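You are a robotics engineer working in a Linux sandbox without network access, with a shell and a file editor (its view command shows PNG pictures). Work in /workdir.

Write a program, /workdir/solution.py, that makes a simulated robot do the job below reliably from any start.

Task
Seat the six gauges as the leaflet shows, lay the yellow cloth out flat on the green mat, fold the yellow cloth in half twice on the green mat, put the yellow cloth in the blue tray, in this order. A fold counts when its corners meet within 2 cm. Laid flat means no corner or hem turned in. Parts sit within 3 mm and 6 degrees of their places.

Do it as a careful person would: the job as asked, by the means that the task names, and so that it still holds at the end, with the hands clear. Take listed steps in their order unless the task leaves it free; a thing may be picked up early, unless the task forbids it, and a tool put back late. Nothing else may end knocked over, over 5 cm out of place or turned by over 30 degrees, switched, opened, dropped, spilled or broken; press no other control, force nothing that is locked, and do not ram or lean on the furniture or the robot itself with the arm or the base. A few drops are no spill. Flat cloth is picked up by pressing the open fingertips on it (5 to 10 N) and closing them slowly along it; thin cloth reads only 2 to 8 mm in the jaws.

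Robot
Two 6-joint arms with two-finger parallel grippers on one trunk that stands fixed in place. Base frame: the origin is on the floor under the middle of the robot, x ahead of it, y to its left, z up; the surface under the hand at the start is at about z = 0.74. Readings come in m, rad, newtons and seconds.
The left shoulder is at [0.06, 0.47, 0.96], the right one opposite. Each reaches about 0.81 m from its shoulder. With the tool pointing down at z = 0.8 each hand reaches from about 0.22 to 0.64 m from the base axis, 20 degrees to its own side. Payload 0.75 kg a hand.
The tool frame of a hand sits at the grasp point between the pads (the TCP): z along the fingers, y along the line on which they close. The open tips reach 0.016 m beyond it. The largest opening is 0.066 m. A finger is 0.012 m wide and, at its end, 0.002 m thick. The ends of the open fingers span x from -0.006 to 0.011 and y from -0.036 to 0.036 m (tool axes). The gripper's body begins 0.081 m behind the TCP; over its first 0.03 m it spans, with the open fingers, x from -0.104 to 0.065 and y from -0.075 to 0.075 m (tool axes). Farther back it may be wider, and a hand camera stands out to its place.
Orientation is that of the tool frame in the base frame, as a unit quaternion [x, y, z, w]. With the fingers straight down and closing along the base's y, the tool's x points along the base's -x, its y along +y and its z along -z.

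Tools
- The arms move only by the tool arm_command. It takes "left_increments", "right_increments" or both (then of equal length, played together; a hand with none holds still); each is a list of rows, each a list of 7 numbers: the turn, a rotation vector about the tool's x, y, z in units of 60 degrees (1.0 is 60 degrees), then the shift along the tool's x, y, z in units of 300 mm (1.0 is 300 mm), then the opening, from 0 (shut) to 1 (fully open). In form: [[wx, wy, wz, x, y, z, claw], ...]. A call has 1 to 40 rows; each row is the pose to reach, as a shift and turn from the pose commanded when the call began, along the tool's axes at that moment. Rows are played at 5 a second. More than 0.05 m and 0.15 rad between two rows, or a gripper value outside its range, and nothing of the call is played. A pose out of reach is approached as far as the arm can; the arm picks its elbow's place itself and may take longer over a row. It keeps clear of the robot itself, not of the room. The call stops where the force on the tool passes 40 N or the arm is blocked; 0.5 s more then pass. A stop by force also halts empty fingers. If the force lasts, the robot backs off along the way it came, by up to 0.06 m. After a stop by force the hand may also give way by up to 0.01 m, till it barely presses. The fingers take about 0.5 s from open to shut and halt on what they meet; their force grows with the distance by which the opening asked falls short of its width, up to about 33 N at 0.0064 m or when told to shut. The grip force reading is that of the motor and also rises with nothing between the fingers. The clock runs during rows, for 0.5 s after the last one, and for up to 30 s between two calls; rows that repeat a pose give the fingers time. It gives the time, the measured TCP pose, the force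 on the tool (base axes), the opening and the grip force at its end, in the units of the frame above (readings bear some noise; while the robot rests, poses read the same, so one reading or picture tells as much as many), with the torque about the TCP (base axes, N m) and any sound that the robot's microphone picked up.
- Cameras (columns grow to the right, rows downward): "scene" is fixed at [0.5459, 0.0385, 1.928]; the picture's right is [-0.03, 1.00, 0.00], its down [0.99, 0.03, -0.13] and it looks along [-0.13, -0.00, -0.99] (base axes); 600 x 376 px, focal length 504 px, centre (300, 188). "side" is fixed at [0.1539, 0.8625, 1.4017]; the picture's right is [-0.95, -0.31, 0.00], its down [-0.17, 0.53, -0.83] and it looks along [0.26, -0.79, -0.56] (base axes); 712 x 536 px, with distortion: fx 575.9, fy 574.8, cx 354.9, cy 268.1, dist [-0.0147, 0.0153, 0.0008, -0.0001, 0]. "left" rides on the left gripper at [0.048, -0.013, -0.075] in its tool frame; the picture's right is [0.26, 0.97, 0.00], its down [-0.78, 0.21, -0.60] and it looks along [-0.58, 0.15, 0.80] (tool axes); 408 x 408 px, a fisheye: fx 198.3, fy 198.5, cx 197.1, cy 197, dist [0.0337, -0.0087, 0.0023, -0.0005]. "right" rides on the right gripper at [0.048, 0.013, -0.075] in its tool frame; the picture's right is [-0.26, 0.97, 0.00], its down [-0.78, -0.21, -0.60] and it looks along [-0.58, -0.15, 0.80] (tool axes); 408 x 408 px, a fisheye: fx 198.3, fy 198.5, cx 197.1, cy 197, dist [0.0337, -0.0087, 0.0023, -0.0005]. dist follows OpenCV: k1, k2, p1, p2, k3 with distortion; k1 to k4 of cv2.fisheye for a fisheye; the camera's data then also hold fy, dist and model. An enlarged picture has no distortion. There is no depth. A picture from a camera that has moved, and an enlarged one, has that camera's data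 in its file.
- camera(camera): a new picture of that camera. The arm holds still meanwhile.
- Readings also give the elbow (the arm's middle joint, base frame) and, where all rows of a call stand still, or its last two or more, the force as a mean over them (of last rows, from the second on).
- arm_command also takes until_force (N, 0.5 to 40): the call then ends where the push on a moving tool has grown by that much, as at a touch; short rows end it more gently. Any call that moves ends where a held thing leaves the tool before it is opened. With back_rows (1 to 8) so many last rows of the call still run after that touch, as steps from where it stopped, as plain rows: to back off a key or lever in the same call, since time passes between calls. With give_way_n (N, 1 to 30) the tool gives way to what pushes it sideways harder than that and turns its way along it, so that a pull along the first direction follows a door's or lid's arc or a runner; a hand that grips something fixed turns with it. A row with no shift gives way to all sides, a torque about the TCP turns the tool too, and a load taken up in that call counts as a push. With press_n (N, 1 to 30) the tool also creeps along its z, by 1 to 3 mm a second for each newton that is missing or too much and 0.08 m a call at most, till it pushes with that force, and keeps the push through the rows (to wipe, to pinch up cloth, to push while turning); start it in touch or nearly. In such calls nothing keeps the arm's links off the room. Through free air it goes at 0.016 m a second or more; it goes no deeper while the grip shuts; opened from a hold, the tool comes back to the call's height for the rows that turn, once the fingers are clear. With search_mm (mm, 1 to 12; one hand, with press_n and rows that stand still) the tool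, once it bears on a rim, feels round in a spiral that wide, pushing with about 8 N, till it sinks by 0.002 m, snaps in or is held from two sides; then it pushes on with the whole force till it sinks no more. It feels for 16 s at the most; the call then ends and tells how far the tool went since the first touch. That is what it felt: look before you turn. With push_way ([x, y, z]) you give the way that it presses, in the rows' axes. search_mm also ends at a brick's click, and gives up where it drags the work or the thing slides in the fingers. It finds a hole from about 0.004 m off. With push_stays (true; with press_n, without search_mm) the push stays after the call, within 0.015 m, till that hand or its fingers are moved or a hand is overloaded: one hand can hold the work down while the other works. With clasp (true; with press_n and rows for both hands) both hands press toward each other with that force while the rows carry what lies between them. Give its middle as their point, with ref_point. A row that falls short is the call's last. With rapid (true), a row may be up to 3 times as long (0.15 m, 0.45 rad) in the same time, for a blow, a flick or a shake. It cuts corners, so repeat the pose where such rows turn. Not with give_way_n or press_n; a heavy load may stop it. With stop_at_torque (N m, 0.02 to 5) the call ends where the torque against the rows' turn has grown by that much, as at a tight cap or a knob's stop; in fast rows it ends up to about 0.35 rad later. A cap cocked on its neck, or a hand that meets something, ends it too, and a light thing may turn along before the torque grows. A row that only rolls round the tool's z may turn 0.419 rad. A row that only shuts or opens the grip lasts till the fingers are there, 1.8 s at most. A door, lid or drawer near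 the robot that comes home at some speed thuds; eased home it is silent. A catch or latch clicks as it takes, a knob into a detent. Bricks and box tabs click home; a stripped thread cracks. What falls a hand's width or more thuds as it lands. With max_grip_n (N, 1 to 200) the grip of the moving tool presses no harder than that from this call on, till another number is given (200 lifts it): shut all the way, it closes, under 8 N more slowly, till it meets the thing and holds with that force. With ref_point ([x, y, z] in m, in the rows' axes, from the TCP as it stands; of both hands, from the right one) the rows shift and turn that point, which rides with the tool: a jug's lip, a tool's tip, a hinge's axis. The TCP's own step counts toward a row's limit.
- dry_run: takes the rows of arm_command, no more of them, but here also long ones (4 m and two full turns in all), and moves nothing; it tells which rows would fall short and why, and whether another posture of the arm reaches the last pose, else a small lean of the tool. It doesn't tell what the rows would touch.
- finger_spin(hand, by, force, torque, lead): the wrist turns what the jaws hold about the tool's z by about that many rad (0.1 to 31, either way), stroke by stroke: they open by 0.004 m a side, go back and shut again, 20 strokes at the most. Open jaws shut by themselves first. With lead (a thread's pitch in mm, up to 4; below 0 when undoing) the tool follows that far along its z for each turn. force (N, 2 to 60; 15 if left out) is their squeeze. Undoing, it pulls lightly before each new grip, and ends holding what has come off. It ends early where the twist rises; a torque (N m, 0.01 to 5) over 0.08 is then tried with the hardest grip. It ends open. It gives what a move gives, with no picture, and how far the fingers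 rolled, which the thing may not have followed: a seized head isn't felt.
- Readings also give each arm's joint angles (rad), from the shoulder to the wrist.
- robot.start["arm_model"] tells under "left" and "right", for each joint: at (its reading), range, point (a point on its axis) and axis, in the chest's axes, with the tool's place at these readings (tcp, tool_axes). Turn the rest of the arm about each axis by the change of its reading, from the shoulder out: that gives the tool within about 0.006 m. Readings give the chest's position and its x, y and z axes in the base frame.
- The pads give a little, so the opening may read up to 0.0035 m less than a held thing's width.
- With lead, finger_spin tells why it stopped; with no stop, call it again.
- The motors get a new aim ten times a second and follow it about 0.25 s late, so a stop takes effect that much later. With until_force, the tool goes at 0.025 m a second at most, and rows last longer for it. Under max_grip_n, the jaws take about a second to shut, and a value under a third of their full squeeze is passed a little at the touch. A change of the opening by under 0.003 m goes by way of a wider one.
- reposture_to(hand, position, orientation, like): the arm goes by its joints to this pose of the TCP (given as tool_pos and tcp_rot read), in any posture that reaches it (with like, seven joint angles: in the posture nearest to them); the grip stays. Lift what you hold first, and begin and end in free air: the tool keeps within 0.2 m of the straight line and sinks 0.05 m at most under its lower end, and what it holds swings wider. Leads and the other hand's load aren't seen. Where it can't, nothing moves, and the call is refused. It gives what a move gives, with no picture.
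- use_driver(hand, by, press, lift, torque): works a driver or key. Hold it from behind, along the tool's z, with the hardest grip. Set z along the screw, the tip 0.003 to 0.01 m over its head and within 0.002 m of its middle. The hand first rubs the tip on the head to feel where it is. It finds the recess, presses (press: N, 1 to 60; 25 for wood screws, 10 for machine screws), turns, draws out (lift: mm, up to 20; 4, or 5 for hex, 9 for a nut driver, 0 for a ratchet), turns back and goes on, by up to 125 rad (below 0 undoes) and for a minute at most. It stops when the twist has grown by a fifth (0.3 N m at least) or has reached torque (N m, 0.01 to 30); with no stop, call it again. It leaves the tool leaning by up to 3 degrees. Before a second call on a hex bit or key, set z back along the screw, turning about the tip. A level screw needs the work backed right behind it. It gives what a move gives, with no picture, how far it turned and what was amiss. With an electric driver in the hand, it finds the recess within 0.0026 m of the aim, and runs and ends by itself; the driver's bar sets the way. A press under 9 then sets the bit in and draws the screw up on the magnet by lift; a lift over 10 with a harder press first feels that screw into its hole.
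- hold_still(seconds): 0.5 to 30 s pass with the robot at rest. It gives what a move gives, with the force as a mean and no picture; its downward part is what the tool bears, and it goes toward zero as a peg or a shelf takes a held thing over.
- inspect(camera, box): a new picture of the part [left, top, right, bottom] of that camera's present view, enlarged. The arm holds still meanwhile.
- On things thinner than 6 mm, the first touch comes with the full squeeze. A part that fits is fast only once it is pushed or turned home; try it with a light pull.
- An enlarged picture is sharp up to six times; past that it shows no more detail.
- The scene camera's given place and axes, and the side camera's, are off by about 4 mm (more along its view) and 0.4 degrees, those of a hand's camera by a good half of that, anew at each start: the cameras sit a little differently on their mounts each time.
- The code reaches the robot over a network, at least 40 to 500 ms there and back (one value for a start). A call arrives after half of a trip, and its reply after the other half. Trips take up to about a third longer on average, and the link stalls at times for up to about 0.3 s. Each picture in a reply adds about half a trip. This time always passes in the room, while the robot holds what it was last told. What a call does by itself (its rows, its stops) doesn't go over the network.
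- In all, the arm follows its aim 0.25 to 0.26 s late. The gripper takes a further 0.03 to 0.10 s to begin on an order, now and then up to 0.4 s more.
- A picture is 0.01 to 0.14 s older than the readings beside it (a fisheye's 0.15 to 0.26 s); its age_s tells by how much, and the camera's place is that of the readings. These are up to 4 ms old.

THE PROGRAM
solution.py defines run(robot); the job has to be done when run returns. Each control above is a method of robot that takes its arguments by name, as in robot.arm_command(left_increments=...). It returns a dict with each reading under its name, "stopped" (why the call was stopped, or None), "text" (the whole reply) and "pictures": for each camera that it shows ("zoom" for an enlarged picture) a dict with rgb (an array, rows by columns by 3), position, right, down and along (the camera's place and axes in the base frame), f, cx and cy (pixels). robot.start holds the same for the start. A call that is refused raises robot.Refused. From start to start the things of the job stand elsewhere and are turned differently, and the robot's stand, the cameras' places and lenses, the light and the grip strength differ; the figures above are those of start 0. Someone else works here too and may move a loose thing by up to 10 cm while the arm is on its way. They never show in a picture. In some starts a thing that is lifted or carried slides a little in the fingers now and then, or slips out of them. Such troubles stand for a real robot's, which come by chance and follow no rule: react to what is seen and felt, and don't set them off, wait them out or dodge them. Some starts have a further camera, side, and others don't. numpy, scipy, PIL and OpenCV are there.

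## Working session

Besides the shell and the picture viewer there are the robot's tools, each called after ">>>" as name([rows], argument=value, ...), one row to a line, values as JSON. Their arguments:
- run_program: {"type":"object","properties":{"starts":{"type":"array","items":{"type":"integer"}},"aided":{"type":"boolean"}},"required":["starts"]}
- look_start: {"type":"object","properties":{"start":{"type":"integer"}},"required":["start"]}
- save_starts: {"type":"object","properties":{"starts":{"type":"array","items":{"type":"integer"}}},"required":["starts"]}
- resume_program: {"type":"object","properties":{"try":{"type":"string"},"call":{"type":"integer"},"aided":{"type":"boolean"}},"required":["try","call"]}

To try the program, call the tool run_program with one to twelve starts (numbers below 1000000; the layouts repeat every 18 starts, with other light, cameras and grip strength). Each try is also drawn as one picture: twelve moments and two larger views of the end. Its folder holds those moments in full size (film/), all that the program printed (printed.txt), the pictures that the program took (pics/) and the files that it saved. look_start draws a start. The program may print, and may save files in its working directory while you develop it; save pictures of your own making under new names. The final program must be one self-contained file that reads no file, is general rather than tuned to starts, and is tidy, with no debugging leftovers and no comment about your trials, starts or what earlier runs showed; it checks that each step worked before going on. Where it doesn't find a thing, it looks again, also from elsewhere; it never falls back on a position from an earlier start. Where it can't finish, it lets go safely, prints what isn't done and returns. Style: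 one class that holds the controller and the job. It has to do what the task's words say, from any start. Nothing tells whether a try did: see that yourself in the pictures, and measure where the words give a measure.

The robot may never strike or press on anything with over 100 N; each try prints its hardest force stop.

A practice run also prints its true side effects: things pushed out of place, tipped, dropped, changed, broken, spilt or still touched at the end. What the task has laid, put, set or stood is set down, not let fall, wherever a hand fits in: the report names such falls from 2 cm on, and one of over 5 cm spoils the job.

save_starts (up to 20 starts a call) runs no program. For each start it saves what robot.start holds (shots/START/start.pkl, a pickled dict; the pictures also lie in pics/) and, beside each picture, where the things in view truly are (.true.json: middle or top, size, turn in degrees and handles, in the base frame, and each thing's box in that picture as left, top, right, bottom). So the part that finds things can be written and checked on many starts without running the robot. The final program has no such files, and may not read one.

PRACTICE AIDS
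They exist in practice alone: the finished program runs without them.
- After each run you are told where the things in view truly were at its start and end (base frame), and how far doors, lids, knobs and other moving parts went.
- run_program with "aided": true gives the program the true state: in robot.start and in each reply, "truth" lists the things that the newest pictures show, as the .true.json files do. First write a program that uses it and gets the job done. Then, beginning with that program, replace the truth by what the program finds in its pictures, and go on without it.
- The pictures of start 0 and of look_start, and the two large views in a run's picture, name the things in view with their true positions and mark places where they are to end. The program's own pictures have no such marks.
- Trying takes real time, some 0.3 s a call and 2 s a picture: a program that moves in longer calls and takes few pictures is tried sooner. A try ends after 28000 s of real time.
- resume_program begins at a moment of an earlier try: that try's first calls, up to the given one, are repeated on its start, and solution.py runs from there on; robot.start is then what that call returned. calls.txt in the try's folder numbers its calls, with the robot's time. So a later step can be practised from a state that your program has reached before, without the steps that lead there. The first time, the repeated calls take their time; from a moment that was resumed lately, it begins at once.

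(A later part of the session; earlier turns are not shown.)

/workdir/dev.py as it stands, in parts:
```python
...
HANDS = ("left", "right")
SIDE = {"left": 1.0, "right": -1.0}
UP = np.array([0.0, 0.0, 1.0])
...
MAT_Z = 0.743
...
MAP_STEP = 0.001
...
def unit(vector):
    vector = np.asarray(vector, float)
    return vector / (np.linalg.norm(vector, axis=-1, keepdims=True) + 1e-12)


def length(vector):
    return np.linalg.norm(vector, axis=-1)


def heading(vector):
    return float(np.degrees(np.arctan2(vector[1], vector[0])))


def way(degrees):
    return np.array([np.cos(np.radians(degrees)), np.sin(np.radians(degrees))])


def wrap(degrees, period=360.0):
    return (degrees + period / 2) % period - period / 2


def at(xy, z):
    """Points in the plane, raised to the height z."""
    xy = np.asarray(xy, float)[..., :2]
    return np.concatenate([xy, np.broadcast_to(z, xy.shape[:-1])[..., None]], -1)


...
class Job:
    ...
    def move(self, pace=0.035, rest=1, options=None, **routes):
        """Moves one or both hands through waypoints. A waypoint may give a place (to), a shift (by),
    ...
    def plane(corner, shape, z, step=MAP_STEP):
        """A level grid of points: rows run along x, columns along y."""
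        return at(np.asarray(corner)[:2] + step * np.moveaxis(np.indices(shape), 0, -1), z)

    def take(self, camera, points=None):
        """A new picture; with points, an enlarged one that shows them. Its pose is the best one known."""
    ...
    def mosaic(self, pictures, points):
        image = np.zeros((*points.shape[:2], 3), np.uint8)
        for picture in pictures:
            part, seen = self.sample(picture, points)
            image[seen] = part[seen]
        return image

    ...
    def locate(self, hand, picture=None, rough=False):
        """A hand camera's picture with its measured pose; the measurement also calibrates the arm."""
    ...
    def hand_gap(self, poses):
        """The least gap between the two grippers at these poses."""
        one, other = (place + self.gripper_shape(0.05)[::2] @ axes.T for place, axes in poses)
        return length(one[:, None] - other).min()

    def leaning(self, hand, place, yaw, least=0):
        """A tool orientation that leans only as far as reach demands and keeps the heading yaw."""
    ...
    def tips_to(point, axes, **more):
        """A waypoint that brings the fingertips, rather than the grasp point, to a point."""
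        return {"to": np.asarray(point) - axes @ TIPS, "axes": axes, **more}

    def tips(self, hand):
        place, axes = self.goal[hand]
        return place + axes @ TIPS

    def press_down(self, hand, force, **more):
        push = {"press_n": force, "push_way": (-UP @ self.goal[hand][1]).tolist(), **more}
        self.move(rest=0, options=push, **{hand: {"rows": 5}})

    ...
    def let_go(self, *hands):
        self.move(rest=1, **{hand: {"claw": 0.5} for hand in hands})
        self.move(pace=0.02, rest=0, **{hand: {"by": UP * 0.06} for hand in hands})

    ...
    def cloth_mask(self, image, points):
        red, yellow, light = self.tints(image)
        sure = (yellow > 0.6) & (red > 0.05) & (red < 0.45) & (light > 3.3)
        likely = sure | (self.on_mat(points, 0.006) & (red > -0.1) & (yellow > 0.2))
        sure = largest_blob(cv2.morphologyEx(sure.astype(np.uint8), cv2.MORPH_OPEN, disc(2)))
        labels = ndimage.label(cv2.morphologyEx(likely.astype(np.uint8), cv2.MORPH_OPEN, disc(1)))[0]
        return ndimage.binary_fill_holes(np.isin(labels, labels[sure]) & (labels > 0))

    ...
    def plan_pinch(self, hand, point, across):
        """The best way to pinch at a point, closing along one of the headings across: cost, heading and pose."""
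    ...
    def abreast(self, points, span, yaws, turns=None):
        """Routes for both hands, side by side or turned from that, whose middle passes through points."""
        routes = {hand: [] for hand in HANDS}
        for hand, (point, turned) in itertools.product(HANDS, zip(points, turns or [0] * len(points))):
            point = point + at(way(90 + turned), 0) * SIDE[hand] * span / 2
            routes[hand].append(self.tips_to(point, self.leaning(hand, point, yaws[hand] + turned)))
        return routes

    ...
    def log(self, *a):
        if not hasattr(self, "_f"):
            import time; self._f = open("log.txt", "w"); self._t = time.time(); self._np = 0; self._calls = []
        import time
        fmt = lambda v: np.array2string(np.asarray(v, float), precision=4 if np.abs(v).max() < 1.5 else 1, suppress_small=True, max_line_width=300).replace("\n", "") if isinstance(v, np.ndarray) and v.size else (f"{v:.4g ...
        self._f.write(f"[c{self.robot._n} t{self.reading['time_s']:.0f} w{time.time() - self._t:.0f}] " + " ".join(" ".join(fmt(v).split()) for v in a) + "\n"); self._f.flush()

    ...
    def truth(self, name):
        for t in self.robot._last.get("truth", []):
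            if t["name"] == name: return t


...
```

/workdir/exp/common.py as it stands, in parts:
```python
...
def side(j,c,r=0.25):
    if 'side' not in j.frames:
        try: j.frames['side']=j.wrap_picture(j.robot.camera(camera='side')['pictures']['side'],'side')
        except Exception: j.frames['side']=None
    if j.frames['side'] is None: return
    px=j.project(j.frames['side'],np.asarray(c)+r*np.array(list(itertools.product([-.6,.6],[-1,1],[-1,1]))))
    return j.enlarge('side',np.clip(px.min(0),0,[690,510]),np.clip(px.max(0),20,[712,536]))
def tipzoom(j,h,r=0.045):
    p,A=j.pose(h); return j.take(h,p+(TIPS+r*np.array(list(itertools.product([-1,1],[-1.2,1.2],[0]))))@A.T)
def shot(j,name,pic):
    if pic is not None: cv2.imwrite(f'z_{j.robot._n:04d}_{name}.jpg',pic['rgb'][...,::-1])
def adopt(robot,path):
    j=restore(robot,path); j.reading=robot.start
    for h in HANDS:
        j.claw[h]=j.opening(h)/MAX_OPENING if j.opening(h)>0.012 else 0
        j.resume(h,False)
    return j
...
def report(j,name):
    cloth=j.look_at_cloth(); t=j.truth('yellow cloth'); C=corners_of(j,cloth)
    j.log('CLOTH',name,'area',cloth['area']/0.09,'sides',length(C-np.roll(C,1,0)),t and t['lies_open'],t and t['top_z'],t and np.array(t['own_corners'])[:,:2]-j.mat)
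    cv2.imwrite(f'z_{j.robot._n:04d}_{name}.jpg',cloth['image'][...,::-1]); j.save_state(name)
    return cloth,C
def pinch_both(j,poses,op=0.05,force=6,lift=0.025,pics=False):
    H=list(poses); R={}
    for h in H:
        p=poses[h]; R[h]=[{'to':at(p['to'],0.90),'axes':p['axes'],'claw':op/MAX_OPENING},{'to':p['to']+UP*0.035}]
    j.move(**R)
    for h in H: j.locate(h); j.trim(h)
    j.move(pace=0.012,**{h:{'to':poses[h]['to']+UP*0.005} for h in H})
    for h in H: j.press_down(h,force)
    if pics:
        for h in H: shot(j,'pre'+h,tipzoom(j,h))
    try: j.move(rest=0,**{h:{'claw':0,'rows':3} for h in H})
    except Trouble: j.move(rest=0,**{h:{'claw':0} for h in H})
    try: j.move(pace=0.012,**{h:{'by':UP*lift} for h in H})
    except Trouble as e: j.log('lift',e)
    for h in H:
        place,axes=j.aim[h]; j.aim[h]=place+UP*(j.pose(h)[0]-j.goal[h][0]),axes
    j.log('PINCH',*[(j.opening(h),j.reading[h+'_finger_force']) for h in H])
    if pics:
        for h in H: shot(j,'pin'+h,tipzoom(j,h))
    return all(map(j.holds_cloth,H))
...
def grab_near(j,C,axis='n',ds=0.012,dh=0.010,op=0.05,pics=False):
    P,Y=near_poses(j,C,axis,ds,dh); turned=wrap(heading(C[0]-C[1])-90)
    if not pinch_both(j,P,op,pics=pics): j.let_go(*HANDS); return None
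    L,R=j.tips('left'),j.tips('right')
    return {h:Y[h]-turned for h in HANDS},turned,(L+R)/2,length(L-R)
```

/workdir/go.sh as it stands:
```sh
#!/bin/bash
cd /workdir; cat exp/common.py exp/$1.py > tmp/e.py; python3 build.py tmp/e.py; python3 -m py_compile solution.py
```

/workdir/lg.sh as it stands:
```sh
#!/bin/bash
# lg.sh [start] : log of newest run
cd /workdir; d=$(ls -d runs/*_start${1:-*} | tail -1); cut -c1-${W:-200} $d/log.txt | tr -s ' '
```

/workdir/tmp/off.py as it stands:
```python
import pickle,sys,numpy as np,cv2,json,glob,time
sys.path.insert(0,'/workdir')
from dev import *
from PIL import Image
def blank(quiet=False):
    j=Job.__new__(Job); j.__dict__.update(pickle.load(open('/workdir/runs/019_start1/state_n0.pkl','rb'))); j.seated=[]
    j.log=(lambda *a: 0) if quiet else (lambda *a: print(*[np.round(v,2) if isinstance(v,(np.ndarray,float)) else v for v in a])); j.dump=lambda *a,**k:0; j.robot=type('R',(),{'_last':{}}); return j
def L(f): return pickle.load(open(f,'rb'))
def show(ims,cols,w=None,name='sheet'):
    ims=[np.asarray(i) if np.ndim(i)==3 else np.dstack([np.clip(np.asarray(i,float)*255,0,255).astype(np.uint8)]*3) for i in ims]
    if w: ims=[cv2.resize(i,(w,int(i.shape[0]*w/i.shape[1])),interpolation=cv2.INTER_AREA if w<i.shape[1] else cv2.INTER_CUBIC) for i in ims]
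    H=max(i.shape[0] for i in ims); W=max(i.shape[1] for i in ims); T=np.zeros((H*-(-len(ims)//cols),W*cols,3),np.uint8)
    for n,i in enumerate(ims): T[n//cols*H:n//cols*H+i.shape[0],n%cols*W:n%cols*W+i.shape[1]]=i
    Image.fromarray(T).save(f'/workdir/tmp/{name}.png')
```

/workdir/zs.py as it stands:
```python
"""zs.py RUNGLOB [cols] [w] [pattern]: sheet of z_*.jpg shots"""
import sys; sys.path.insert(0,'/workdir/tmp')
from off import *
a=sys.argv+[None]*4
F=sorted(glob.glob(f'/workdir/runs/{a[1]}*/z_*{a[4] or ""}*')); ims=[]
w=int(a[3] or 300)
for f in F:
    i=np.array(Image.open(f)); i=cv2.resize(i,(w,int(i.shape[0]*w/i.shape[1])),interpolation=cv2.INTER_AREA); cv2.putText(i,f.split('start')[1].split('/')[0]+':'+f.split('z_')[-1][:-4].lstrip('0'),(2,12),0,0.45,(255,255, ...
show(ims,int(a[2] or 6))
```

```bash
cd /workdir && W=220 ./lg.sh | grep -v -e locate -e dump -e tray -e STATE -e ' mv '; python3 zs.py 036 4 400
```

```text
[c3 t199 w1] CLOTH a area 0.9544 sides [0.288 0.2793 0.2789 0.2939] 0.97 0.759 [[ 0.1791 0.1453] [-0.0939 0.1383] [-0.1109 -0.1397] [ 0.1651 -0.1477]]
[c3 t199 w1] plan left 5.762 -89.59
[c3 t199 w1] plan right 7.277 91.47
[c11 t214 w18] PINCH (0.0023, 13.8) (0.0023, 20.0)
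[c13 t219 w25] span 0.272 0.2617
[c21 t226 w38] T [[-0.0989 0.1473 0.744 ] [-0.1059 0.1493 0.804 ] [-0.0999 -0.1317 0.804 ] [-0.0919 -0.1427 0.744 ]]
[c29 t236 w50] CLOTH b area 0.4749 sides [0.141 0.2831 0.1445 0.296 ] 0.49 0.761 [[-0.0979 0.1463] [-0.1499 0.1403] [-0.1539 -0.1267] [-0.0919 -0.1427]]
```

View /workdir/tmp/sheet.png

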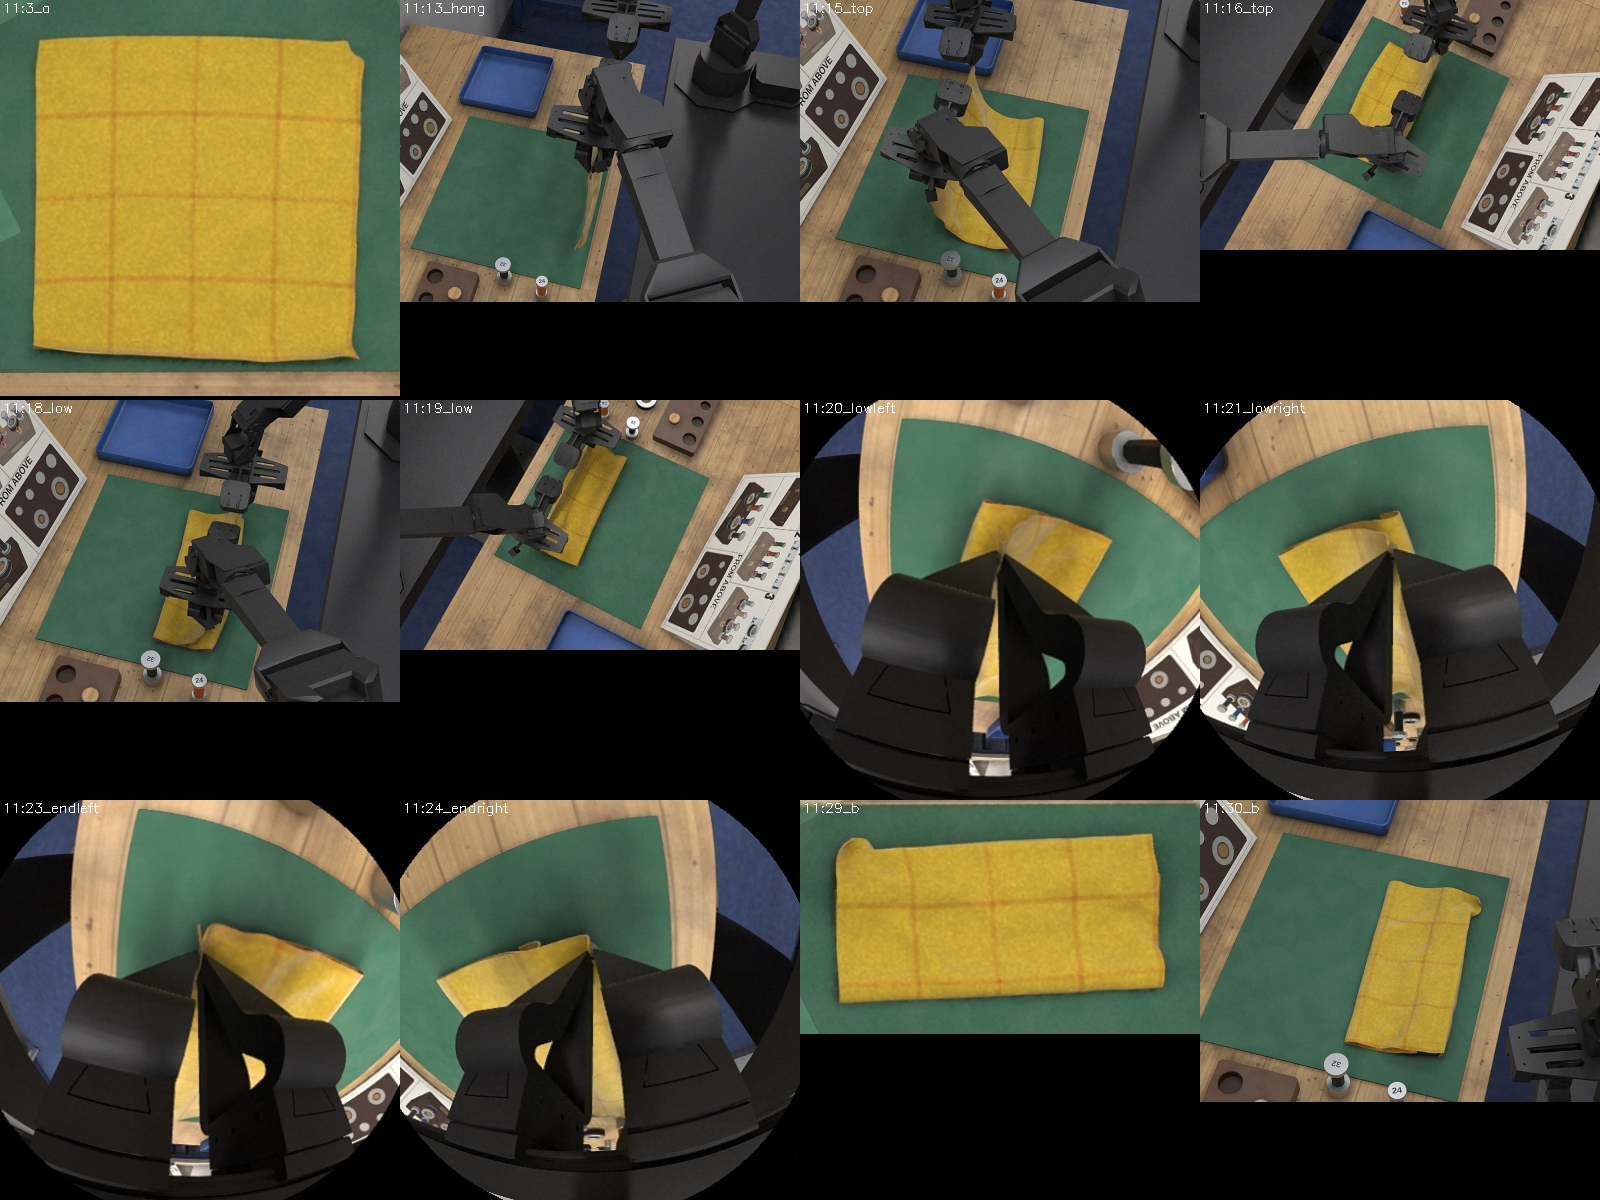

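```bash
cd /workdir; W=330 ./lg.sh | grep -v -e locate -e dump -e tray -e STATE | sed -n 4,18p
```

```text
[c4 t203 w3] mv 14 l:[0.354,0.053,0.791] e[-5.1,1.6,-2.6] F[2,-2,6] w50.2 g0.2 r:[0.354,-0.209,0.795] e[-5.0,-0.6,0.8] F[0,1,6] w50.2 g0.0
[c7 t205 w6] mv 4 l:[0.358,0.049,0.765] e[-1.7,-1.8,0.8] F[-2,2,6] w50.2 g0.2 r:[0.358,-0.208,0.763] e[-1.1,-0.1,-0.9] F[-9,-6,6] w50.2 g0.1
[c8 t207 w8] mv 5 l:[0.359,0.048,0.762] e[-0.6,-2.5,-2.0] F[-7,10,16] w49.0 g0.1 {'press_n': 6, 'push_way': [0.24192189559966773, 0.0, 0.9702957262759965]}
[c9 t208 w9] mv 5 r:[0.359,-0.208,0.762] e[0.5,0.2,-2.0] F[-10,-8,12] w48.6 g0.0 {'press_n': 6, 'push_way': [0.24192189559966773, 0.0, 0.9702957262759965]}
[c10 t213 w15] mv 3 l:[0.365,0.049,0.762] e[5.5,-2.4,-1.9] F[-3,6,9] w2.7 g13.4 r:[0.361,-0.206,0.763] e[2.4,1.8,-1.2] F[-9,-6,8] w3.4 g20.0
[c11 t214 w18] mv 4 l:[0.359,0.049,0.782] e[-0.1,-2.2,-7.5] F[5,-7,-9] w2.3 g13.8 r:[0.359,-0.206,0.782] e[-0.2,2.1,-6.7] F[-1,-1,-11] w2.3 g20.0
[c11 t214 w18] PINCH (0.0023, 13.8) (0.0023, 20.0)
[c12 t219 w24] mv 19 l:[0.288,0.053,1.082] e[-0.7,-3.4,-4.2] F[-6,1,-8] w2.3 g13.7 r:[0.291,-0.207,1.086] e[1.1,6.6,0.0] F[12,23,8] w2.3 g20.0
[c13 t219 w25] span 0.272 0.2617
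[c14 t223 w31] mv 18 l:[0.483,0.049,0.899] e[-3.7,-8.8,-1.3] F[-14,9,1] w2.3 g14.1 r:[0.488,-0.207,0.902] e[-2.0,6.5,0.8] F[-18,-5,0] w2.3 g20.1
[c17 t226 w36] mv 11 l:[0.357,0.046,0.817] e[-3.2,-8.6,1.1] F[-1,-1,3] w2.3 g14.4 r:[0.358,-0.209,0.818] e[-1.6,4.5,2.0] F[14,14,-5] w2.3 g19.9
[c21 t226 w38] T [[-0.0989 0.1473 0.744 ] [-0.1059 0.1493 0.804 ] [-0.0999 -0.1317 0.804 ] [-0.0919 -0.1427 0.744 ]]
[c22 t229 w42] mv 7 l:[0.317,0.047,0.774] e[-3.0,-7.3,3.0] F[3,-8,5] w2.3 g14.0 r:[0.32,-0.208,0.778] e[0.1,5.1,6.8] F[3,7,6] w2.3 g20.3
[c25 t231 w47] mv 2 l:[0.316,0.052,0.769] e[-4.0,-2.5,-2.0] F[-6,9,3] w33.4 g0.0 r:[0.319,-0.207,0.778] e[-0.9,6.3,7.0] F[1,2,0] w33.1 g0.0
[c26 t233 w48] mv 3 l:[0.318,0.054,0.829] e[-1.5,-0.8,-2.4] F[-1,2,-7] w33.4 g0.1 r:[0.32,-0.213,0.831] e[-0.2,0.6,0.3] F[-1,0,-9] w33.1 g0.1
```

```bash
cd /workdir && cat >> exp/common.py <<'EOF'
def glance(j,h,c,r=0.12,z=MAT_Z+0.002,name=None):
    pic=j.locate(h); pts=j.plane(np.asarray(c)[:2]-r,(int(2*r/MAP_STEP),)*2,z)
    im=j.mosaic([pic],pts); mask=j.cloth_mask(im,pts)
    if name:
        v=im.copy(); cv2.drawContours(v,cv2.findContours(mask.astype(np.uint8),0,1)[0],-1,(255,0,255)); cv2.imwrite(f'z_{j.robot._n:04d}_{name}.jpg',v[...,::-1])
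    return pts[mask][:,:2]
def fold1(j,C,pics=False,**st):
    m=j.mat; g=grab_near(j,C,**st)
    if g is None: return
    yaws,turned,mid,span=g; span-=0.002
    y=np.clip(0,m[1]-0.03,m[1]); X=lambda x,z: np.array([m[0]+x,y,z])
    x0=-0.185; c=X(x0,1.07)
    j.move(pace=0.03,rest=3,**j.abreast([mid+[0.02,0,0.1],mid+[0.04,0,0.22],at(mid+[0.02,0,0],1.07),c],span,yaws,[turned*0.67,turned*0.33,0,0]))
    j.move(pace=0.02,rest=1,**j.abreast([X(x0+0.025,1.025),X(x0+0.09,0.95),X(x0+0.17,0.87),X(x0+0.12,0.85)],span,yaws))
    for k in range(2):
        B={}
        for h in HANDS:
            p=glance(j,h,[m[0]+x0+0.06,y+0.15*SIDE[h]],name=pics and 'g'+h); B[h]=p[np.argmax(p@[-1,SIDE[h]])]
        j.take('scene'); j.log('B',B['left']-m,B['right']-m,'T',np.array(j.truth('yellow cloth')['own_corners'])-at(m,0))
        t=wrap(heading(B['left']-B['right'])-90); c=(B['left']+B['right'])/2+0.012*way(t)
        j.move(pace=0.015,rest=1,**j.abreast([at(c+0.03*way(t),0.79)] if k==0 else [at(c+0.005*way(t),0.765),at(c,0.753)],span,yaws,[t]*(k+1)))
    j.let_go(*HANDS)
def fold2(j,C,dh=0.010,op=0.05,pics=False,over_=0.0,endz=0.757):
    E={'left':(C[0]+C[3])/2,'right':(C[1]+C[2])/2}
    h=min(HANDS,key=lambda h:length(E[HANDS[h=='left']]-[0.06,0.47*SIDE[h]])); a,b=E[h],E[HANDS[h=='left']]; d=unit(b-a)
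    cost,yaw,pose=j.plan_pinch(h,a+dh*d,[(heading(d),0)]); j.log('F2',h,cost,yaw)
    if not pinch_both(j,{h:pose},op,pics=pics): j.let_go(h); return
    L=length(b-a); W=lambda s,z:(lambda p:j.tips_to(p,j.leaning(h,p,yaw)))(at(a+s*d,z))
    j.move(pace=0.02,rest=1,**{h:[W(0.05,0.82),W(0.15,0.875)]})
    if pics: shot(j,'mid',side(j,at((a+b)/2,0.8),0.17))
    j.move(pace=0.02,rest=1,**{h:[W(0.23,0.83),W(L-0.02,0.79)]})
    if pics: shot(j,'low',side(j,at((a+b)/2,0.8),0.17)); shot(j,'low',j.take(h))
    j.move(pace=0.015,rest=1,**{h:[W(L+over_,endz)]})
    if pics: shot(j,'end',side(j,at((a+b)/2,0.8),0.17)); shot(j,'end',j.take(h))
    j.let_go(h)
EOF
cat > exp/e16.py <<'EOF'
def run(robot):
    j=adopt(robot,'/workdir/runs/029_start11/state_n4.pkl')
    cloth,C=report(j,'a'); m=j.mat
    fold1(j,C,pics=True)
    cloth,C=report(j,'b')
    fold2(j,C,pics=True)
    cloth,C=report(j,'c'); shot(j,'c',side(j,at(cloth['middle'],0.75),0.12))
EOF
./go.sh e16
```

```text
(no output)
```

>>> resume_program(try="029_start11", call=124, aided=true)

```text
start 11: the program ran to its end; ended at 260 s after 48 calls; force stops 0; side effects: none; picture: runs/037_start11/film.png
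truly, at the start (base frame, m): green plug gauge middle [0.415, 0.409, 0.778], turned 58.0 degrees; orange plug gauge middle [0.345, 0.155, 0.778], turned -159.0 degrees; blue plug gauge middle [0.331, 0.231, 0.778], turned 63.0 degrees; black plug gauge middle [0.43, 0.14, 0.778], turned 1.0 degrees; small ring gauge middle [0.335, 0.406, 0.748], turned -140.0 degrees; large ring gauge middle [0.422, 0.241, 0.75], turned 90.0 degrees; yellow cloth middle [0.362, -0.429, 0.763], its own corners [[0.284, -0.436, 0.756], [0.348, -0.496, 0.742], [0.31, -0.474, 0.768], [0.378, -0.315, 0.741]], 20% lying open; green mat top [0.461, -0.08, 0.743], turned 90.0 degrees; cloth tray top [0.586, -0.415, 0.744], turned -90.0 degrees; gauge stand middle [0.536, 0.255, 0.762], turned -90.0 degrees; blue tray middle [0.586, -0.415, 0.755], turned -90.0 degrees
truly, at the end (base frame, m): green plug gauge middle [0.415, 0.409, 0.778], turned 58.0 degrees; orange plug gauge middle [0.345, 0.155, 0.778], turned -159.0 degrees; blue plug gauge middle [0.331, 0.231, 0.778], turned 63.0 degrees; black plug gauge middle [0.43, 0.14, 0.778], turned 1.0 degrees; small ring gauge middle [0.335, 0.406, 0.748], turned -140.0 degrees; large ring gauge middle [0.422, 0.241, 0.75], turned 90.0 degrees; yellow cloth middle [0.355, 0.012, 0.754], its own corners [[0.329, 0.069, 0.744], [0.319, 0.045, 0.758], [0.283, 0.102, 0.748], [0.364, 0.03, 0.756]], 26% lying open; green mat top [0.461, -0.08, 0.743], turned 90.0 degrees; cloth tray top [0.586, -0.415, 0.744], turned -90.0 degrees
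```

```bash
cd /workdir && W=220 ./lg.sh | grep -v -e locate -e dump -e tray -e STATE -e ' mv '; python3 zs.py 037 5 330
```

```text
[c3 t199 w1] CLOTH a area 0.9545 sides [0.288 0.2796 0.2793 0.2933] 0.97 0.759 [[ 0.1791 0.1453] [-0.0939 0.1383] [-0.1109 -0.1397] [ 0.1651 -0.1477]]
[c3 t199 w1] plan left 5.854 -89.56
[c3 t199 w1] plan right 7.324 91.46
[c11 t212 w16] PINCH (0.0023, 19.7) (0.0023, 13.1)
[c16 t221 w35] B [-0.158 0.148] [-0.152 -0.143] T [[-0.1299 0.1483 0.744 ] [-0.0609 0.1503 0.857 ] [-0.0649 -0.1387 0.85 ] [-0.1349 -0.1437 0.744 ]]
[c20 t224 w46] B [-0.155 0.147] [-0.151 -0.143] T [[-0.1299 0.1483 0.744 ] [-0.1139 0.1513 0.795 ] [-0.1089 -0.1337 0.794 ] [-0.1349 -0.1437 0.744 ]]
[c26 t234 w56] CLOTH b area 0.4234 sides [0.1181 0.3003 0.1228 0.2949] 0.43 0.772 [[-0.1299 0.1483] [-0.1469 0.1473] [-0.1419 -0.1367] [-0.1349 -0.1437]]
[c26 t234 w56] F2 right 7.218 -0.03132
[c33 t245 w71] PINCH (0.0027, 4.8)
[c47 t260 w103] CLOTH c area 0.2493 sides [0.153 0.1662 0.1334 0.1126] 0.26 0.785 [[-0.1309 0.1483] [-0.1409 0.1243] [-0.1769 0.1813] [-0.0959 0.1093]]
```

View /workdir/tmp/sheet.png

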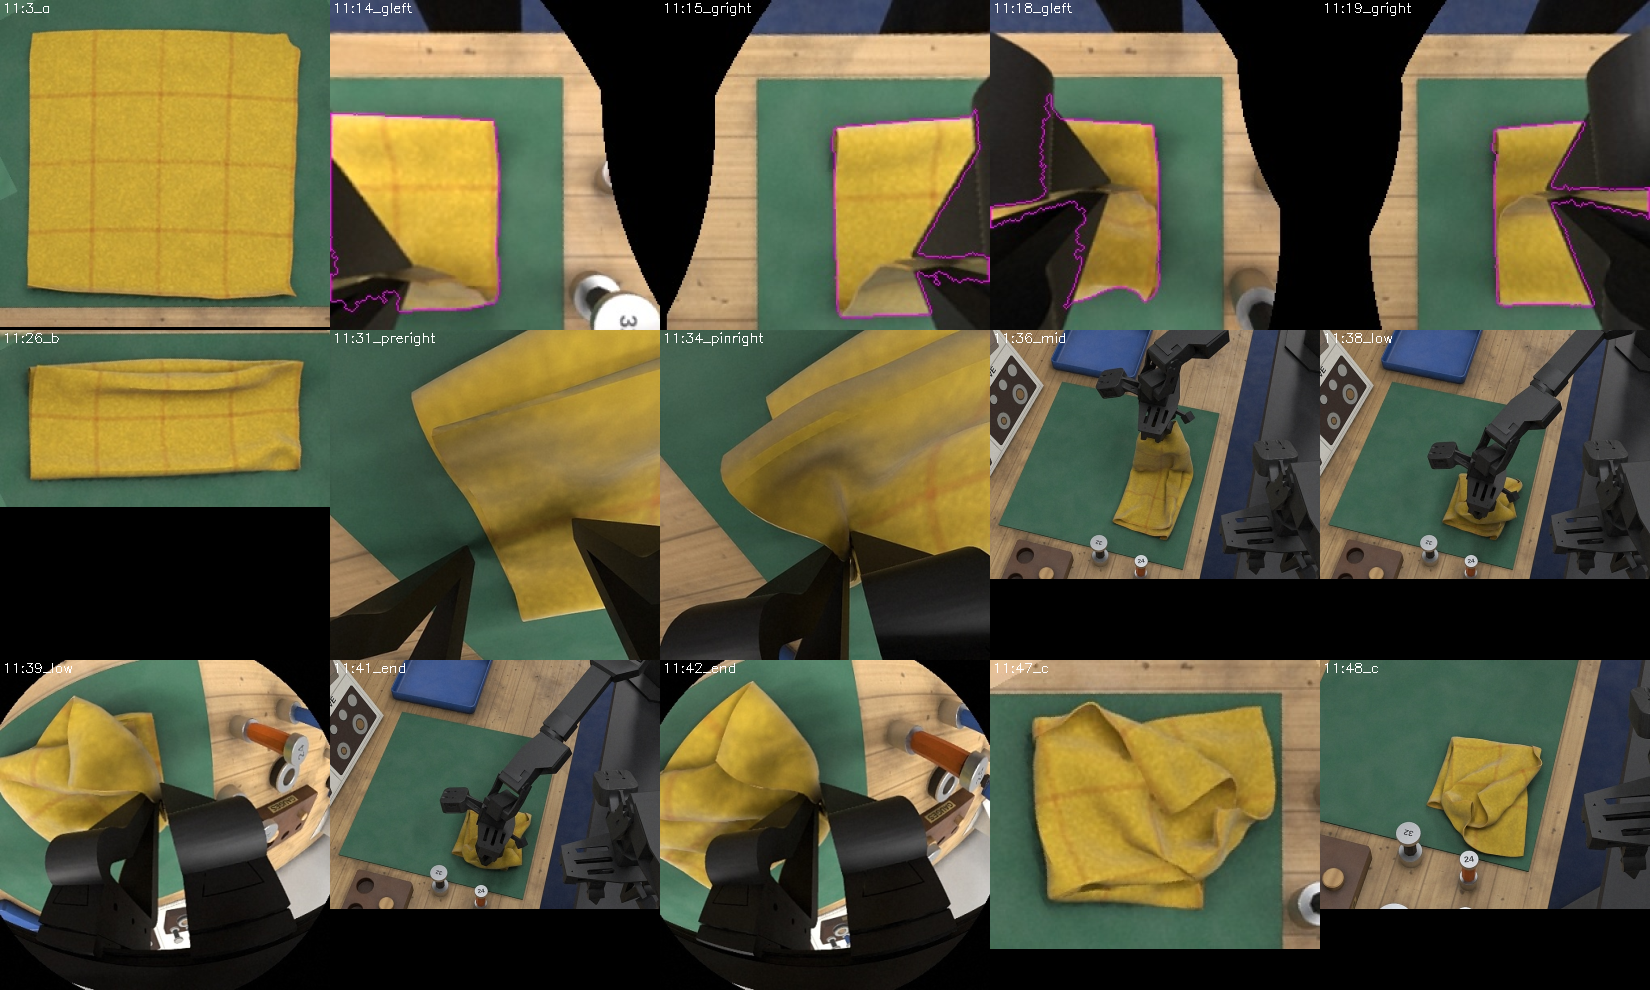

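```bash
cd /workdir && cat >> exp/common.py <<'EOF'
def edge_point(cloth,a,b):
    """the outline's point half way between two corners"""
    O=cloth['outline']; d=unit(b-a); s=(O-(a+b)/2)@d; n=np.abs((O-(a+b)/2)@[-d[1],d[0]])
    return O[np.argmin(np.abs(s)*10+n)]
def drape(j,cloth,A,B,axis,ins,op,pics=False):
    """A: left point, B: right point"""
    P={}; Y={}; d=unit(B-A); turned=wrap(heading(A-B)-90)
    for h,p in (('left',A+ins*d),('right',B-ins*d)):
        cost,Y[h],P[h]=j.plan_pinch(h,p,[(heading(d)+axis,0)]); j.log('plan',h,cost,Y[h])
    j.log('gap',j.hand_gap([(P[h]['to'],P[h]['axes']) for h in HANDS]))
    if not pinch_both(j,P,op,pics=pics): j.let_go(*HANDS); return None
    L,R=j.tips('left'),j.tips('right')
    return {h:Y[h]-turned for h in HANDS},turned,(L+R)/2,length(L-R)
def dfold1(j,cloth,C,ins=0.011,op=0.03,pics=False):
    m=j.mat; g=drape(j,cloth,edge_point(cloth,C[0],C[3]),edge_point(cloth,C[1],C[2]),90,ins,op,pics)
    if g is None: return
    yaws,turned,mid,span=g; span-=0.002
    y=np.clip(0,m[1]-0.03,m[1]); X=lambda x,z: np.array([m[0]+x,y,z])
    j.move(pace=0.025,rest=3,**j.abreast([at(mid,0.9),X(0.08,0.925)],span,yaws,[turned,0]))
    if pics: shot(j,'hang',side(j,X(0.08,0.85),0.18))
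    j.move(pace=0.02,rest=1,**j.abreast([X(0.05,0.89),X(-0.03,0.83),X(-0.11,0.775),X(-0.16,0.753)],span,yaws))
    if pics:
        shot(j,'end',side(j,X(-0.1,0.76),0.15))
        for h in HANDS: shot(j,'end'+h,j.take(h))
    j.let_go(*HANDS)
EOF
cat > exp/e17.py <<'EOF'
def run(robot):
    j=adopt(robot,'/workdir/runs/029_start11/state_n4.pkl')
    cloth,C=report(j,'a'); m=j.mat
    dfold1(j,cloth,C,pics=True)
    cloth,C=report(j,'b'); shot(j,'b',side(j,at(cloth['middle'],0.75),0.15))
EOF
./go.sh e17
```

```text
(no output)
```

>>> resume_program(try="029_start11", call=124, aided=true)

```text
start 11: the program ran to its end; ended at 224 s after 22 calls; force stops 0; side effects: none; picture: runs/038_start11/film.png
truly, at the start (base frame, m): green plug gauge middle [0.415, 0.409, 0.778], turned 58.0 degrees; orange plug gauge middle [0.345, 0.155, 0.778], turned -159.0 degrees; blue plug gauge middle [0.331, 0.231, 0.778], turned 63.0 degrees; black plug gauge middle [0.43, 0.14, 0.778], turned 1.0 degrees; small ring gauge middle [0.335, 0.406, 0.748], turned -140.0 degrees; large ring gauge middle [0.422, 0.241, 0.75], turned 90.0 degrees; yellow cloth middle [0.362, -0.429, 0.763], its own corners [[0.284, -0.436, 0.756], [0.348, -0.496, 0.742], [0.31, -0.474, 0.768], [0.378, -0.315, 0.741]], 20% lying open; green mat top [0.461, -0.08, 0.743], turned 90.0 degrees; cloth tray top [0.586, -0.415, 0.744], turned -90.0 degrees; gauge stand middle [0.536, 0.255, 0.762], turned -90.0 degrees; blue tray middle [0.586, -0.415, 0.755], turned -90.0 degrees
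truly, at the end (base frame, m): green plug gauge middle [0.415, 0.409, 0.778], turned 58.0 degrees; orange plug gauge middle [0.345, 0.155, 0.778], turned -159.0 degrees; blue plug gauge middle [0.331, 0.231, 0.778], turned 63.0 degrees; black plug gauge middle [0.43, 0.14, 0.778], turned 1.0 degrees; small ring gauge middle [0.335, 0.406, 0.748], turned -140.0 degrees; large ring gauge middle [0.422, 0.241, 0.75], turned 90.0 degrees; yellow cloth middle [0.498, -0.082, 0.747], its own corners [[0.64, 0.062, 0.756], [0.373, 0.05, 0.744], [0.384, -0.23, 0.744], [0.6, -0.229, 0.759]], 87% lying open; green mat top [0.461, -0.08, 0.743], turned 90.0 degrees; cloth tray top [0.586, -0.415, 0.744], turned -90.0 degrees
```

```bash
cd /workdir && W=220 ./lg.sh | grep -v -e locate -e dump -e tray -e STATE -e ' mv '; python3 zs.py 038 4 380
```

```text
[c3 t199 w1] CLOTH a area 0.9545 sides [0.288 0.2796 0.2793 0.2933] 0.97 0.759 [[ 0.1791 0.1453] [-0.0939 0.1383] [-0.1109 -0.1397] [ 0.1651 -0.1477]]
[c3 t199 w1] plan left 8.131 -88.44
[c3 t199 w1] plan right 8.219 91.2
[c3 t199 w1] gap 0.1076
[c13 t218 w23] lift stopped in row 4 (left hand): the held thing left the tool; the commanded pose is now the measured one
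[c13 t218 w23] PINCH (0.0, 0.1) (0.003, 5.2)
[c21 t223 w31] CLOTH b area 0.8554 sides [0.27 0.2952 0.2191 0.2958] 0.87 0.763 [[ 0.1801 0.1413] [-0.0869 0.1293] [-0.0759 -0.1507] [ 0.1401 -0.1497]]
```

View /workdir/tmp/sheet.png

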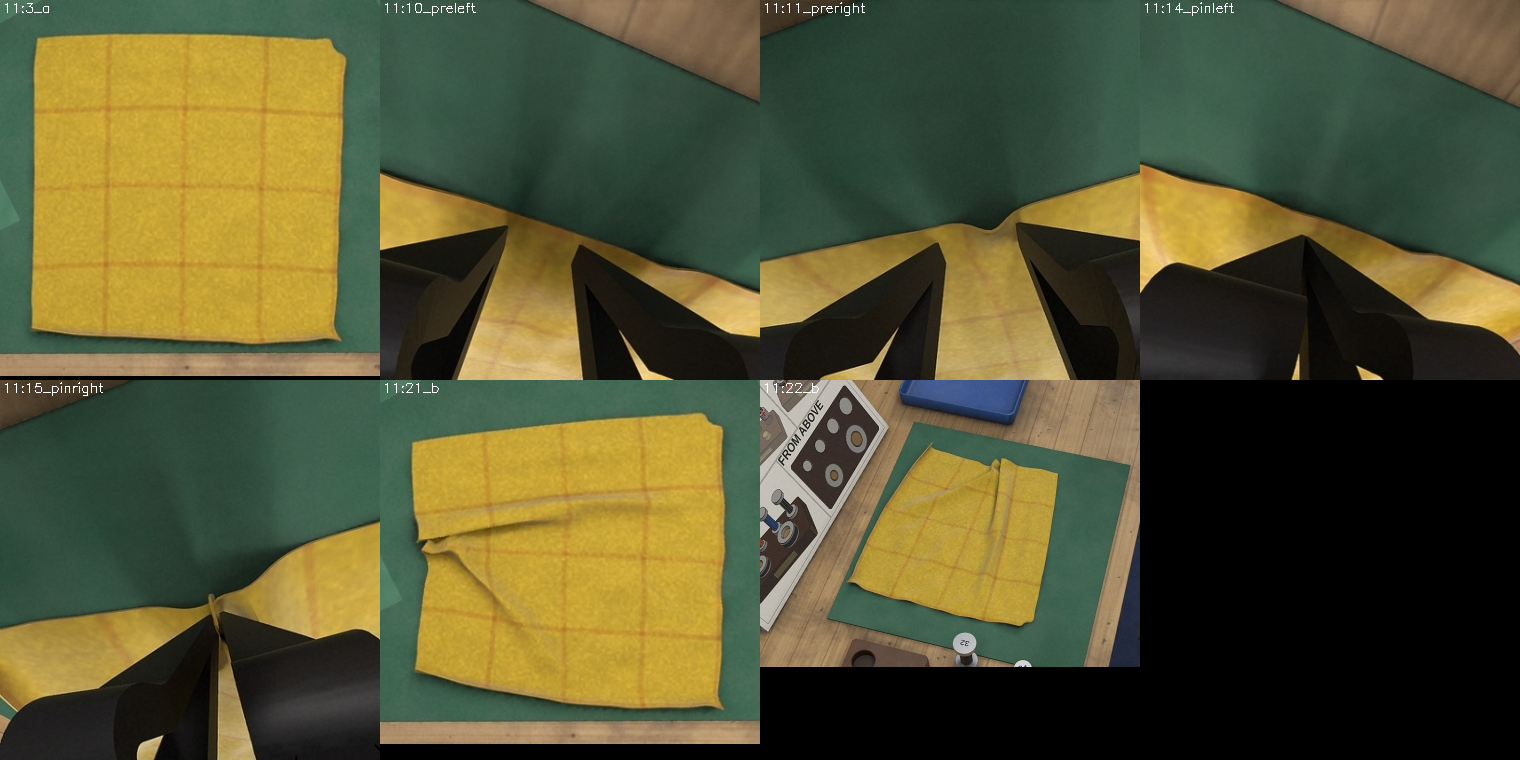

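```bash
cd /workdir && W=330 ./lg.sh | grep -e ' mv ' | head -7; grep -h -B4 -A1 'press_n' runs/038_start11/calls.txt | tail -12 | cut -c1-200
```

```text
[c4 t203 w3] mv 17 l:[0.486,0.064,0.789] e[-6.7,2.4,-5.0] F[5,-3,6] w30.0 g0.2 r:[0.481,-0.214,0.791] e[-7.2,-1.3,-3.0] F[2,1,6] w30.8 g0.0
[c7 t206 w7] mv 4 l:[0.492,0.059,0.764] e[-1.3,-2.9,-0.2] F[3,-3,5] w30.0 g0.2 r:[0.487,-0.212,0.764] e[-1.2,0.4,0.1] F[-8,-4,6] w30.8 g0.0
[c8 t207 w9] mv 5 l:[0.492,0.059,0.763] e[-0.4,-3.3,-1.3] F[-2,1,14] w29.6 g0.1 {'press_n': 6, 'push_way': [0.24192189559966773, 0.0, 0.9702957262759965]}
[c9 t210 w12] mv 5 r:[0.491,-0.211,0.762] e[2.8,2.2,-2.2] F[-11,-6,13] w31.5 g0.0 {'press_n': 6, 'push_way': [0.24192189559966773, 0.0, 0.9702957262759965]}
[c12 t216 w21] mv 3 l:[0.495,0.058,0.763] e[2.0,-3.7,-1.3] F[-12,11,10] w0.8 g1.9 r:[0.492,-0.211,0.762] e[4.3,2.1,-1.9] F[-7,-5,12] w4.2 g7.7
[c13 t218 w23] mv 4 l:[0.492,0.059,0.777] e[-0.4,-2.5,-12.4] F[-15,12,3] w0.0 g0.1 r:[0.49,-0.212,0.774] e[1.6,0.7,-14.8] F[-1,0,4] w3.0 g5.2 stopped in row 4 (left hand): the held thing left the tool; the commanded pose is now the measured one
[c16 t219 w26] mv 2 l:[0.495,0.059,0.776] e[2.3,-0.5,-0.2] F[11,-8,-6] w33.1 g0.0 r:[0.49,-0.212,0.775] e[0.5,0.2,0.9] F[-7,-3,-5] w33.1 g0.1
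```

```bash
cd /workdir && python3 - <<'EOF'
s=open('exp/common.py').read()
s=s.replace("""    for h in H: j.press_down(h,force)
    if pics:
        for h in H: shot(j,'pre'+h,tipzoom(j,h))
    try: j.move(rest=0,**{h:{'claw':0,'rows':3} for h in H})
""","""    push={'press_n':force,'push_way':unit(sum(-UP@poses[h]['axes'] for h in H)).tolist()}
    j.move(rest=0,options=push,**{h:{'rows':5} for h in H})
    if pics:
        for h in H: shot(j,'pre'+h,tipzoom(j,h))
    try: j.move(rest=0,options=push,**{h:{'claw':0,'rows':4} for h in H})
""")
open('exp/common.py','w').write(s)
EOF
sed -i 's/dfold1(j,cloth,C,pics=True)/dfold1(j,cloth,C,op=0.055,pics=True)/' exp/e17.py; ./go.sh e17
```

```text
(no output)
```

>>> resume_program(try="029_start11", call=124, aided=true)

```text
start 11: the program ran to its end; ended at 227 s after 27 calls; force stops 0; side effects: none; picture: runs/039_start11/film.png
truly, at the start (base frame, m): green plug gauge middle [0.415, 0.409, 0.778], turned 58.0 degrees; orange plug gauge middle [0.345, 0.155, 0.778], turned -159.0 degrees; blue plug gauge middle [0.331, 0.231, 0.778], turned 63.0 degrees; black plug gauge middle [0.43, 0.14, 0.778], turned 1.0 degrees; small ring gauge middle [0.335, 0.406, 0.748], turned -140.0 degrees; large ring gauge middle [0.422, 0.241, 0.75], turned 90.0 degrees; yellow cloth middle [0.362, -0.429, 0.763], its own corners [[0.284, -0.436, 0.756], [0.348, -0.496, 0.742], [0.31, -0.474, 0.768], [0.378, -0.315, 0.741]], 20% lying open; green mat top [0.461, -0.08, 0.743], turned 90.0 degrees; cloth tray top [0.586, -0.415, 0.744], turned -90.0 degrees; gauge stand middle [0.536, 0.255, 0.762], turned -90.0 degrees; blue tray middle [0.586, -0.415, 0.755], turned -90.0 degrees
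truly, at the end (base frame, m): green plug gauge middle [0.415, 0.409, 0.778], turned 58.0 degrees; orange plug gauge middle [0.345, 0.155, 0.778], turned -159.0 degrees; blue plug gauge middle [0.331, 0.231, 0.778], turned 63.0 degrees; black plug gauge middle [0.43, 0.14, 0.778], turned 1.0 degrees; small ring gauge middle [0.335, 0.406, 0.748], turned -140.0 degrees; large ring gauge middle [0.422, 0.241, 0.75], turned 90.0 degrees; yellow cloth middle [0.364, -0.076, 0.747], its own corners [[0.431, 0.071, 0.761], [0.405, 0.058, 0.746], [0.417, -0.221, 0.744], [0.428, -0.224, 0.76]], 50% lying open; green mat top [0.461, -0.08, 0.743], turned 90.0 degrees; cloth tray top [0.586, -0.415, 0.744], turned -90.0 degrees
```

```bash
cd /workdir && W=330 ./lg.sh | grep -v -e locate -e dump -e tray -e STATE | head -14;  W=330 ./lg.sh | grep CLOTH; python3 zs.py 039 4 380
```

```text
[c3 t199 w1] CLOTH a area 0.9545 sides [0.288 0.2796 0.2793 0.2933] 0.97 0.759 [[ 0.1791 0.1453] [-0.0939 0.1383] [-0.1109 -0.1397] [ 0.1651 -0.1477]]
[c3 t199 w2] plan left 8.131 -88.44
[c3 t199 w2] plan right 8.219 91.2
[c3 t199 w2] gap 0.1076
[c4 t203 w4] mv 17 l:[0.486,0.062,0.789] e[-6.4,0.5,-4.9] F[3,-1,6] w55.1 g0.2 r:[0.485,-0.214,0.792] e[-2.8,-1.4,-1.8] F[2,1,6] w54.7 g0.0
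[c7 t206 w8] mv 4 l:[0.489,0.06,0.763] e[-3.7,-2.3,-0.5] F[4,-4,6] w55.1 g0.2 r:[0.489,-0.212,0.766] e[0.8,0.5,2.3] F[1,1,5] w54.7 g0.1
[c8 t207 w10] mv 5 l:[0.49,0.059,0.763] e[-2.6,-2.9,-1.0] F[-1,1,13] w54.3 g0.1 r:[0.489,-0.212,0.762] e[1.4,0.8,-1.9] F[-8,-5,16] w54.0 g0.1 {'press_n': 6, 'push_way': [0.24192189559954677, 0.0, 0.9702957262755113]}
[c11 t210 w15] mv 4 l:[0.492,0.058,0.763] e[-0.6,-3.8,-0.9] F[0,1,1] w12.9 g0.1 r:[0.491,-0.211,0.762] e[3.2,2.0,-1.8] F[2,0,2] w15.2 g0.1 {'press_n': 6, 'push_way': [0.24192189559954677, 0.0, 0.9702957262755113]} stopped in row 3 (left hand): the held thing left the tool; the commanded pose is now the measured one
[c12 t211 w17] mv 1 l:[0.493,0.058,0.763] e[0.3,0.1,0.1] F[18,-16,4] w3.4 g2.6 r:[0.492,-0.211,0.763] e[0.5,0.1,0.3] F[-14,-6,4] w11.0 g18.1
[c13 t213 w19] mv 4 l:[0.493,0.057,0.792] e[0.6,-0.9,3.5] F[1,-3,-8] w2.3 g19.8 r:[0.492,-0.211,0.787] e[1.2,-0.5,-0.0] F[6,4,-9] w11.0 g18.4
[c13 t213 w19] PINCH (0.0023, 19.8) (0.011, 18.4)
[c16 t216 w25] mv 12 l:[0.534,0.057,0.94] e[0.5,1.4,0.8] F[19,-18,1] w2.3 g19.9 r:[0.538,-0.211,0.943] e[-0.2,-1.2,1.9] F[-23,-10,-5] w11.0 g18.1
[c18 t220 w33] mv 17 l:[0.301,0.051,0.769] e[0.7,0.5,-0.2] F[10,-18,-7] w2.3 g19.7 r:[0.301,-0.211,0.769] e[1.5,-2.1,-0.2] F[10,10,-8] w11.0 g18.2
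[c22 t222 w38] mv 2 l:[0.3,0.05,0.769] e[-0.0,0.2,0.0] F[6,-11,-8] w33.4 g0.1 r:[0.3,-0.211,0.769] e[0.4,-2.1,-0.4] F[9,10,-8] w33.1 g0.1
[c3 t199 w1] CLOTH a area 0.9545 sides [0.288 0.2796 0.2793 0.2933] 0.97 0.759 [[ 0.1791 0.1453] [-0.0939 0.1383] [-0.1109 -0.1397] [ 0.1651 -0.1477]]
[c26 t227 w41] CLOTH b area 0.4812 sides [0.1407 0.2883 0.1412 0.2988] 0.5 0.769 [[-0.0289 0.1503] [-0.0549 0.1373] [-0.0429 -0.1417] [-0.0319 -0.1447]]
```

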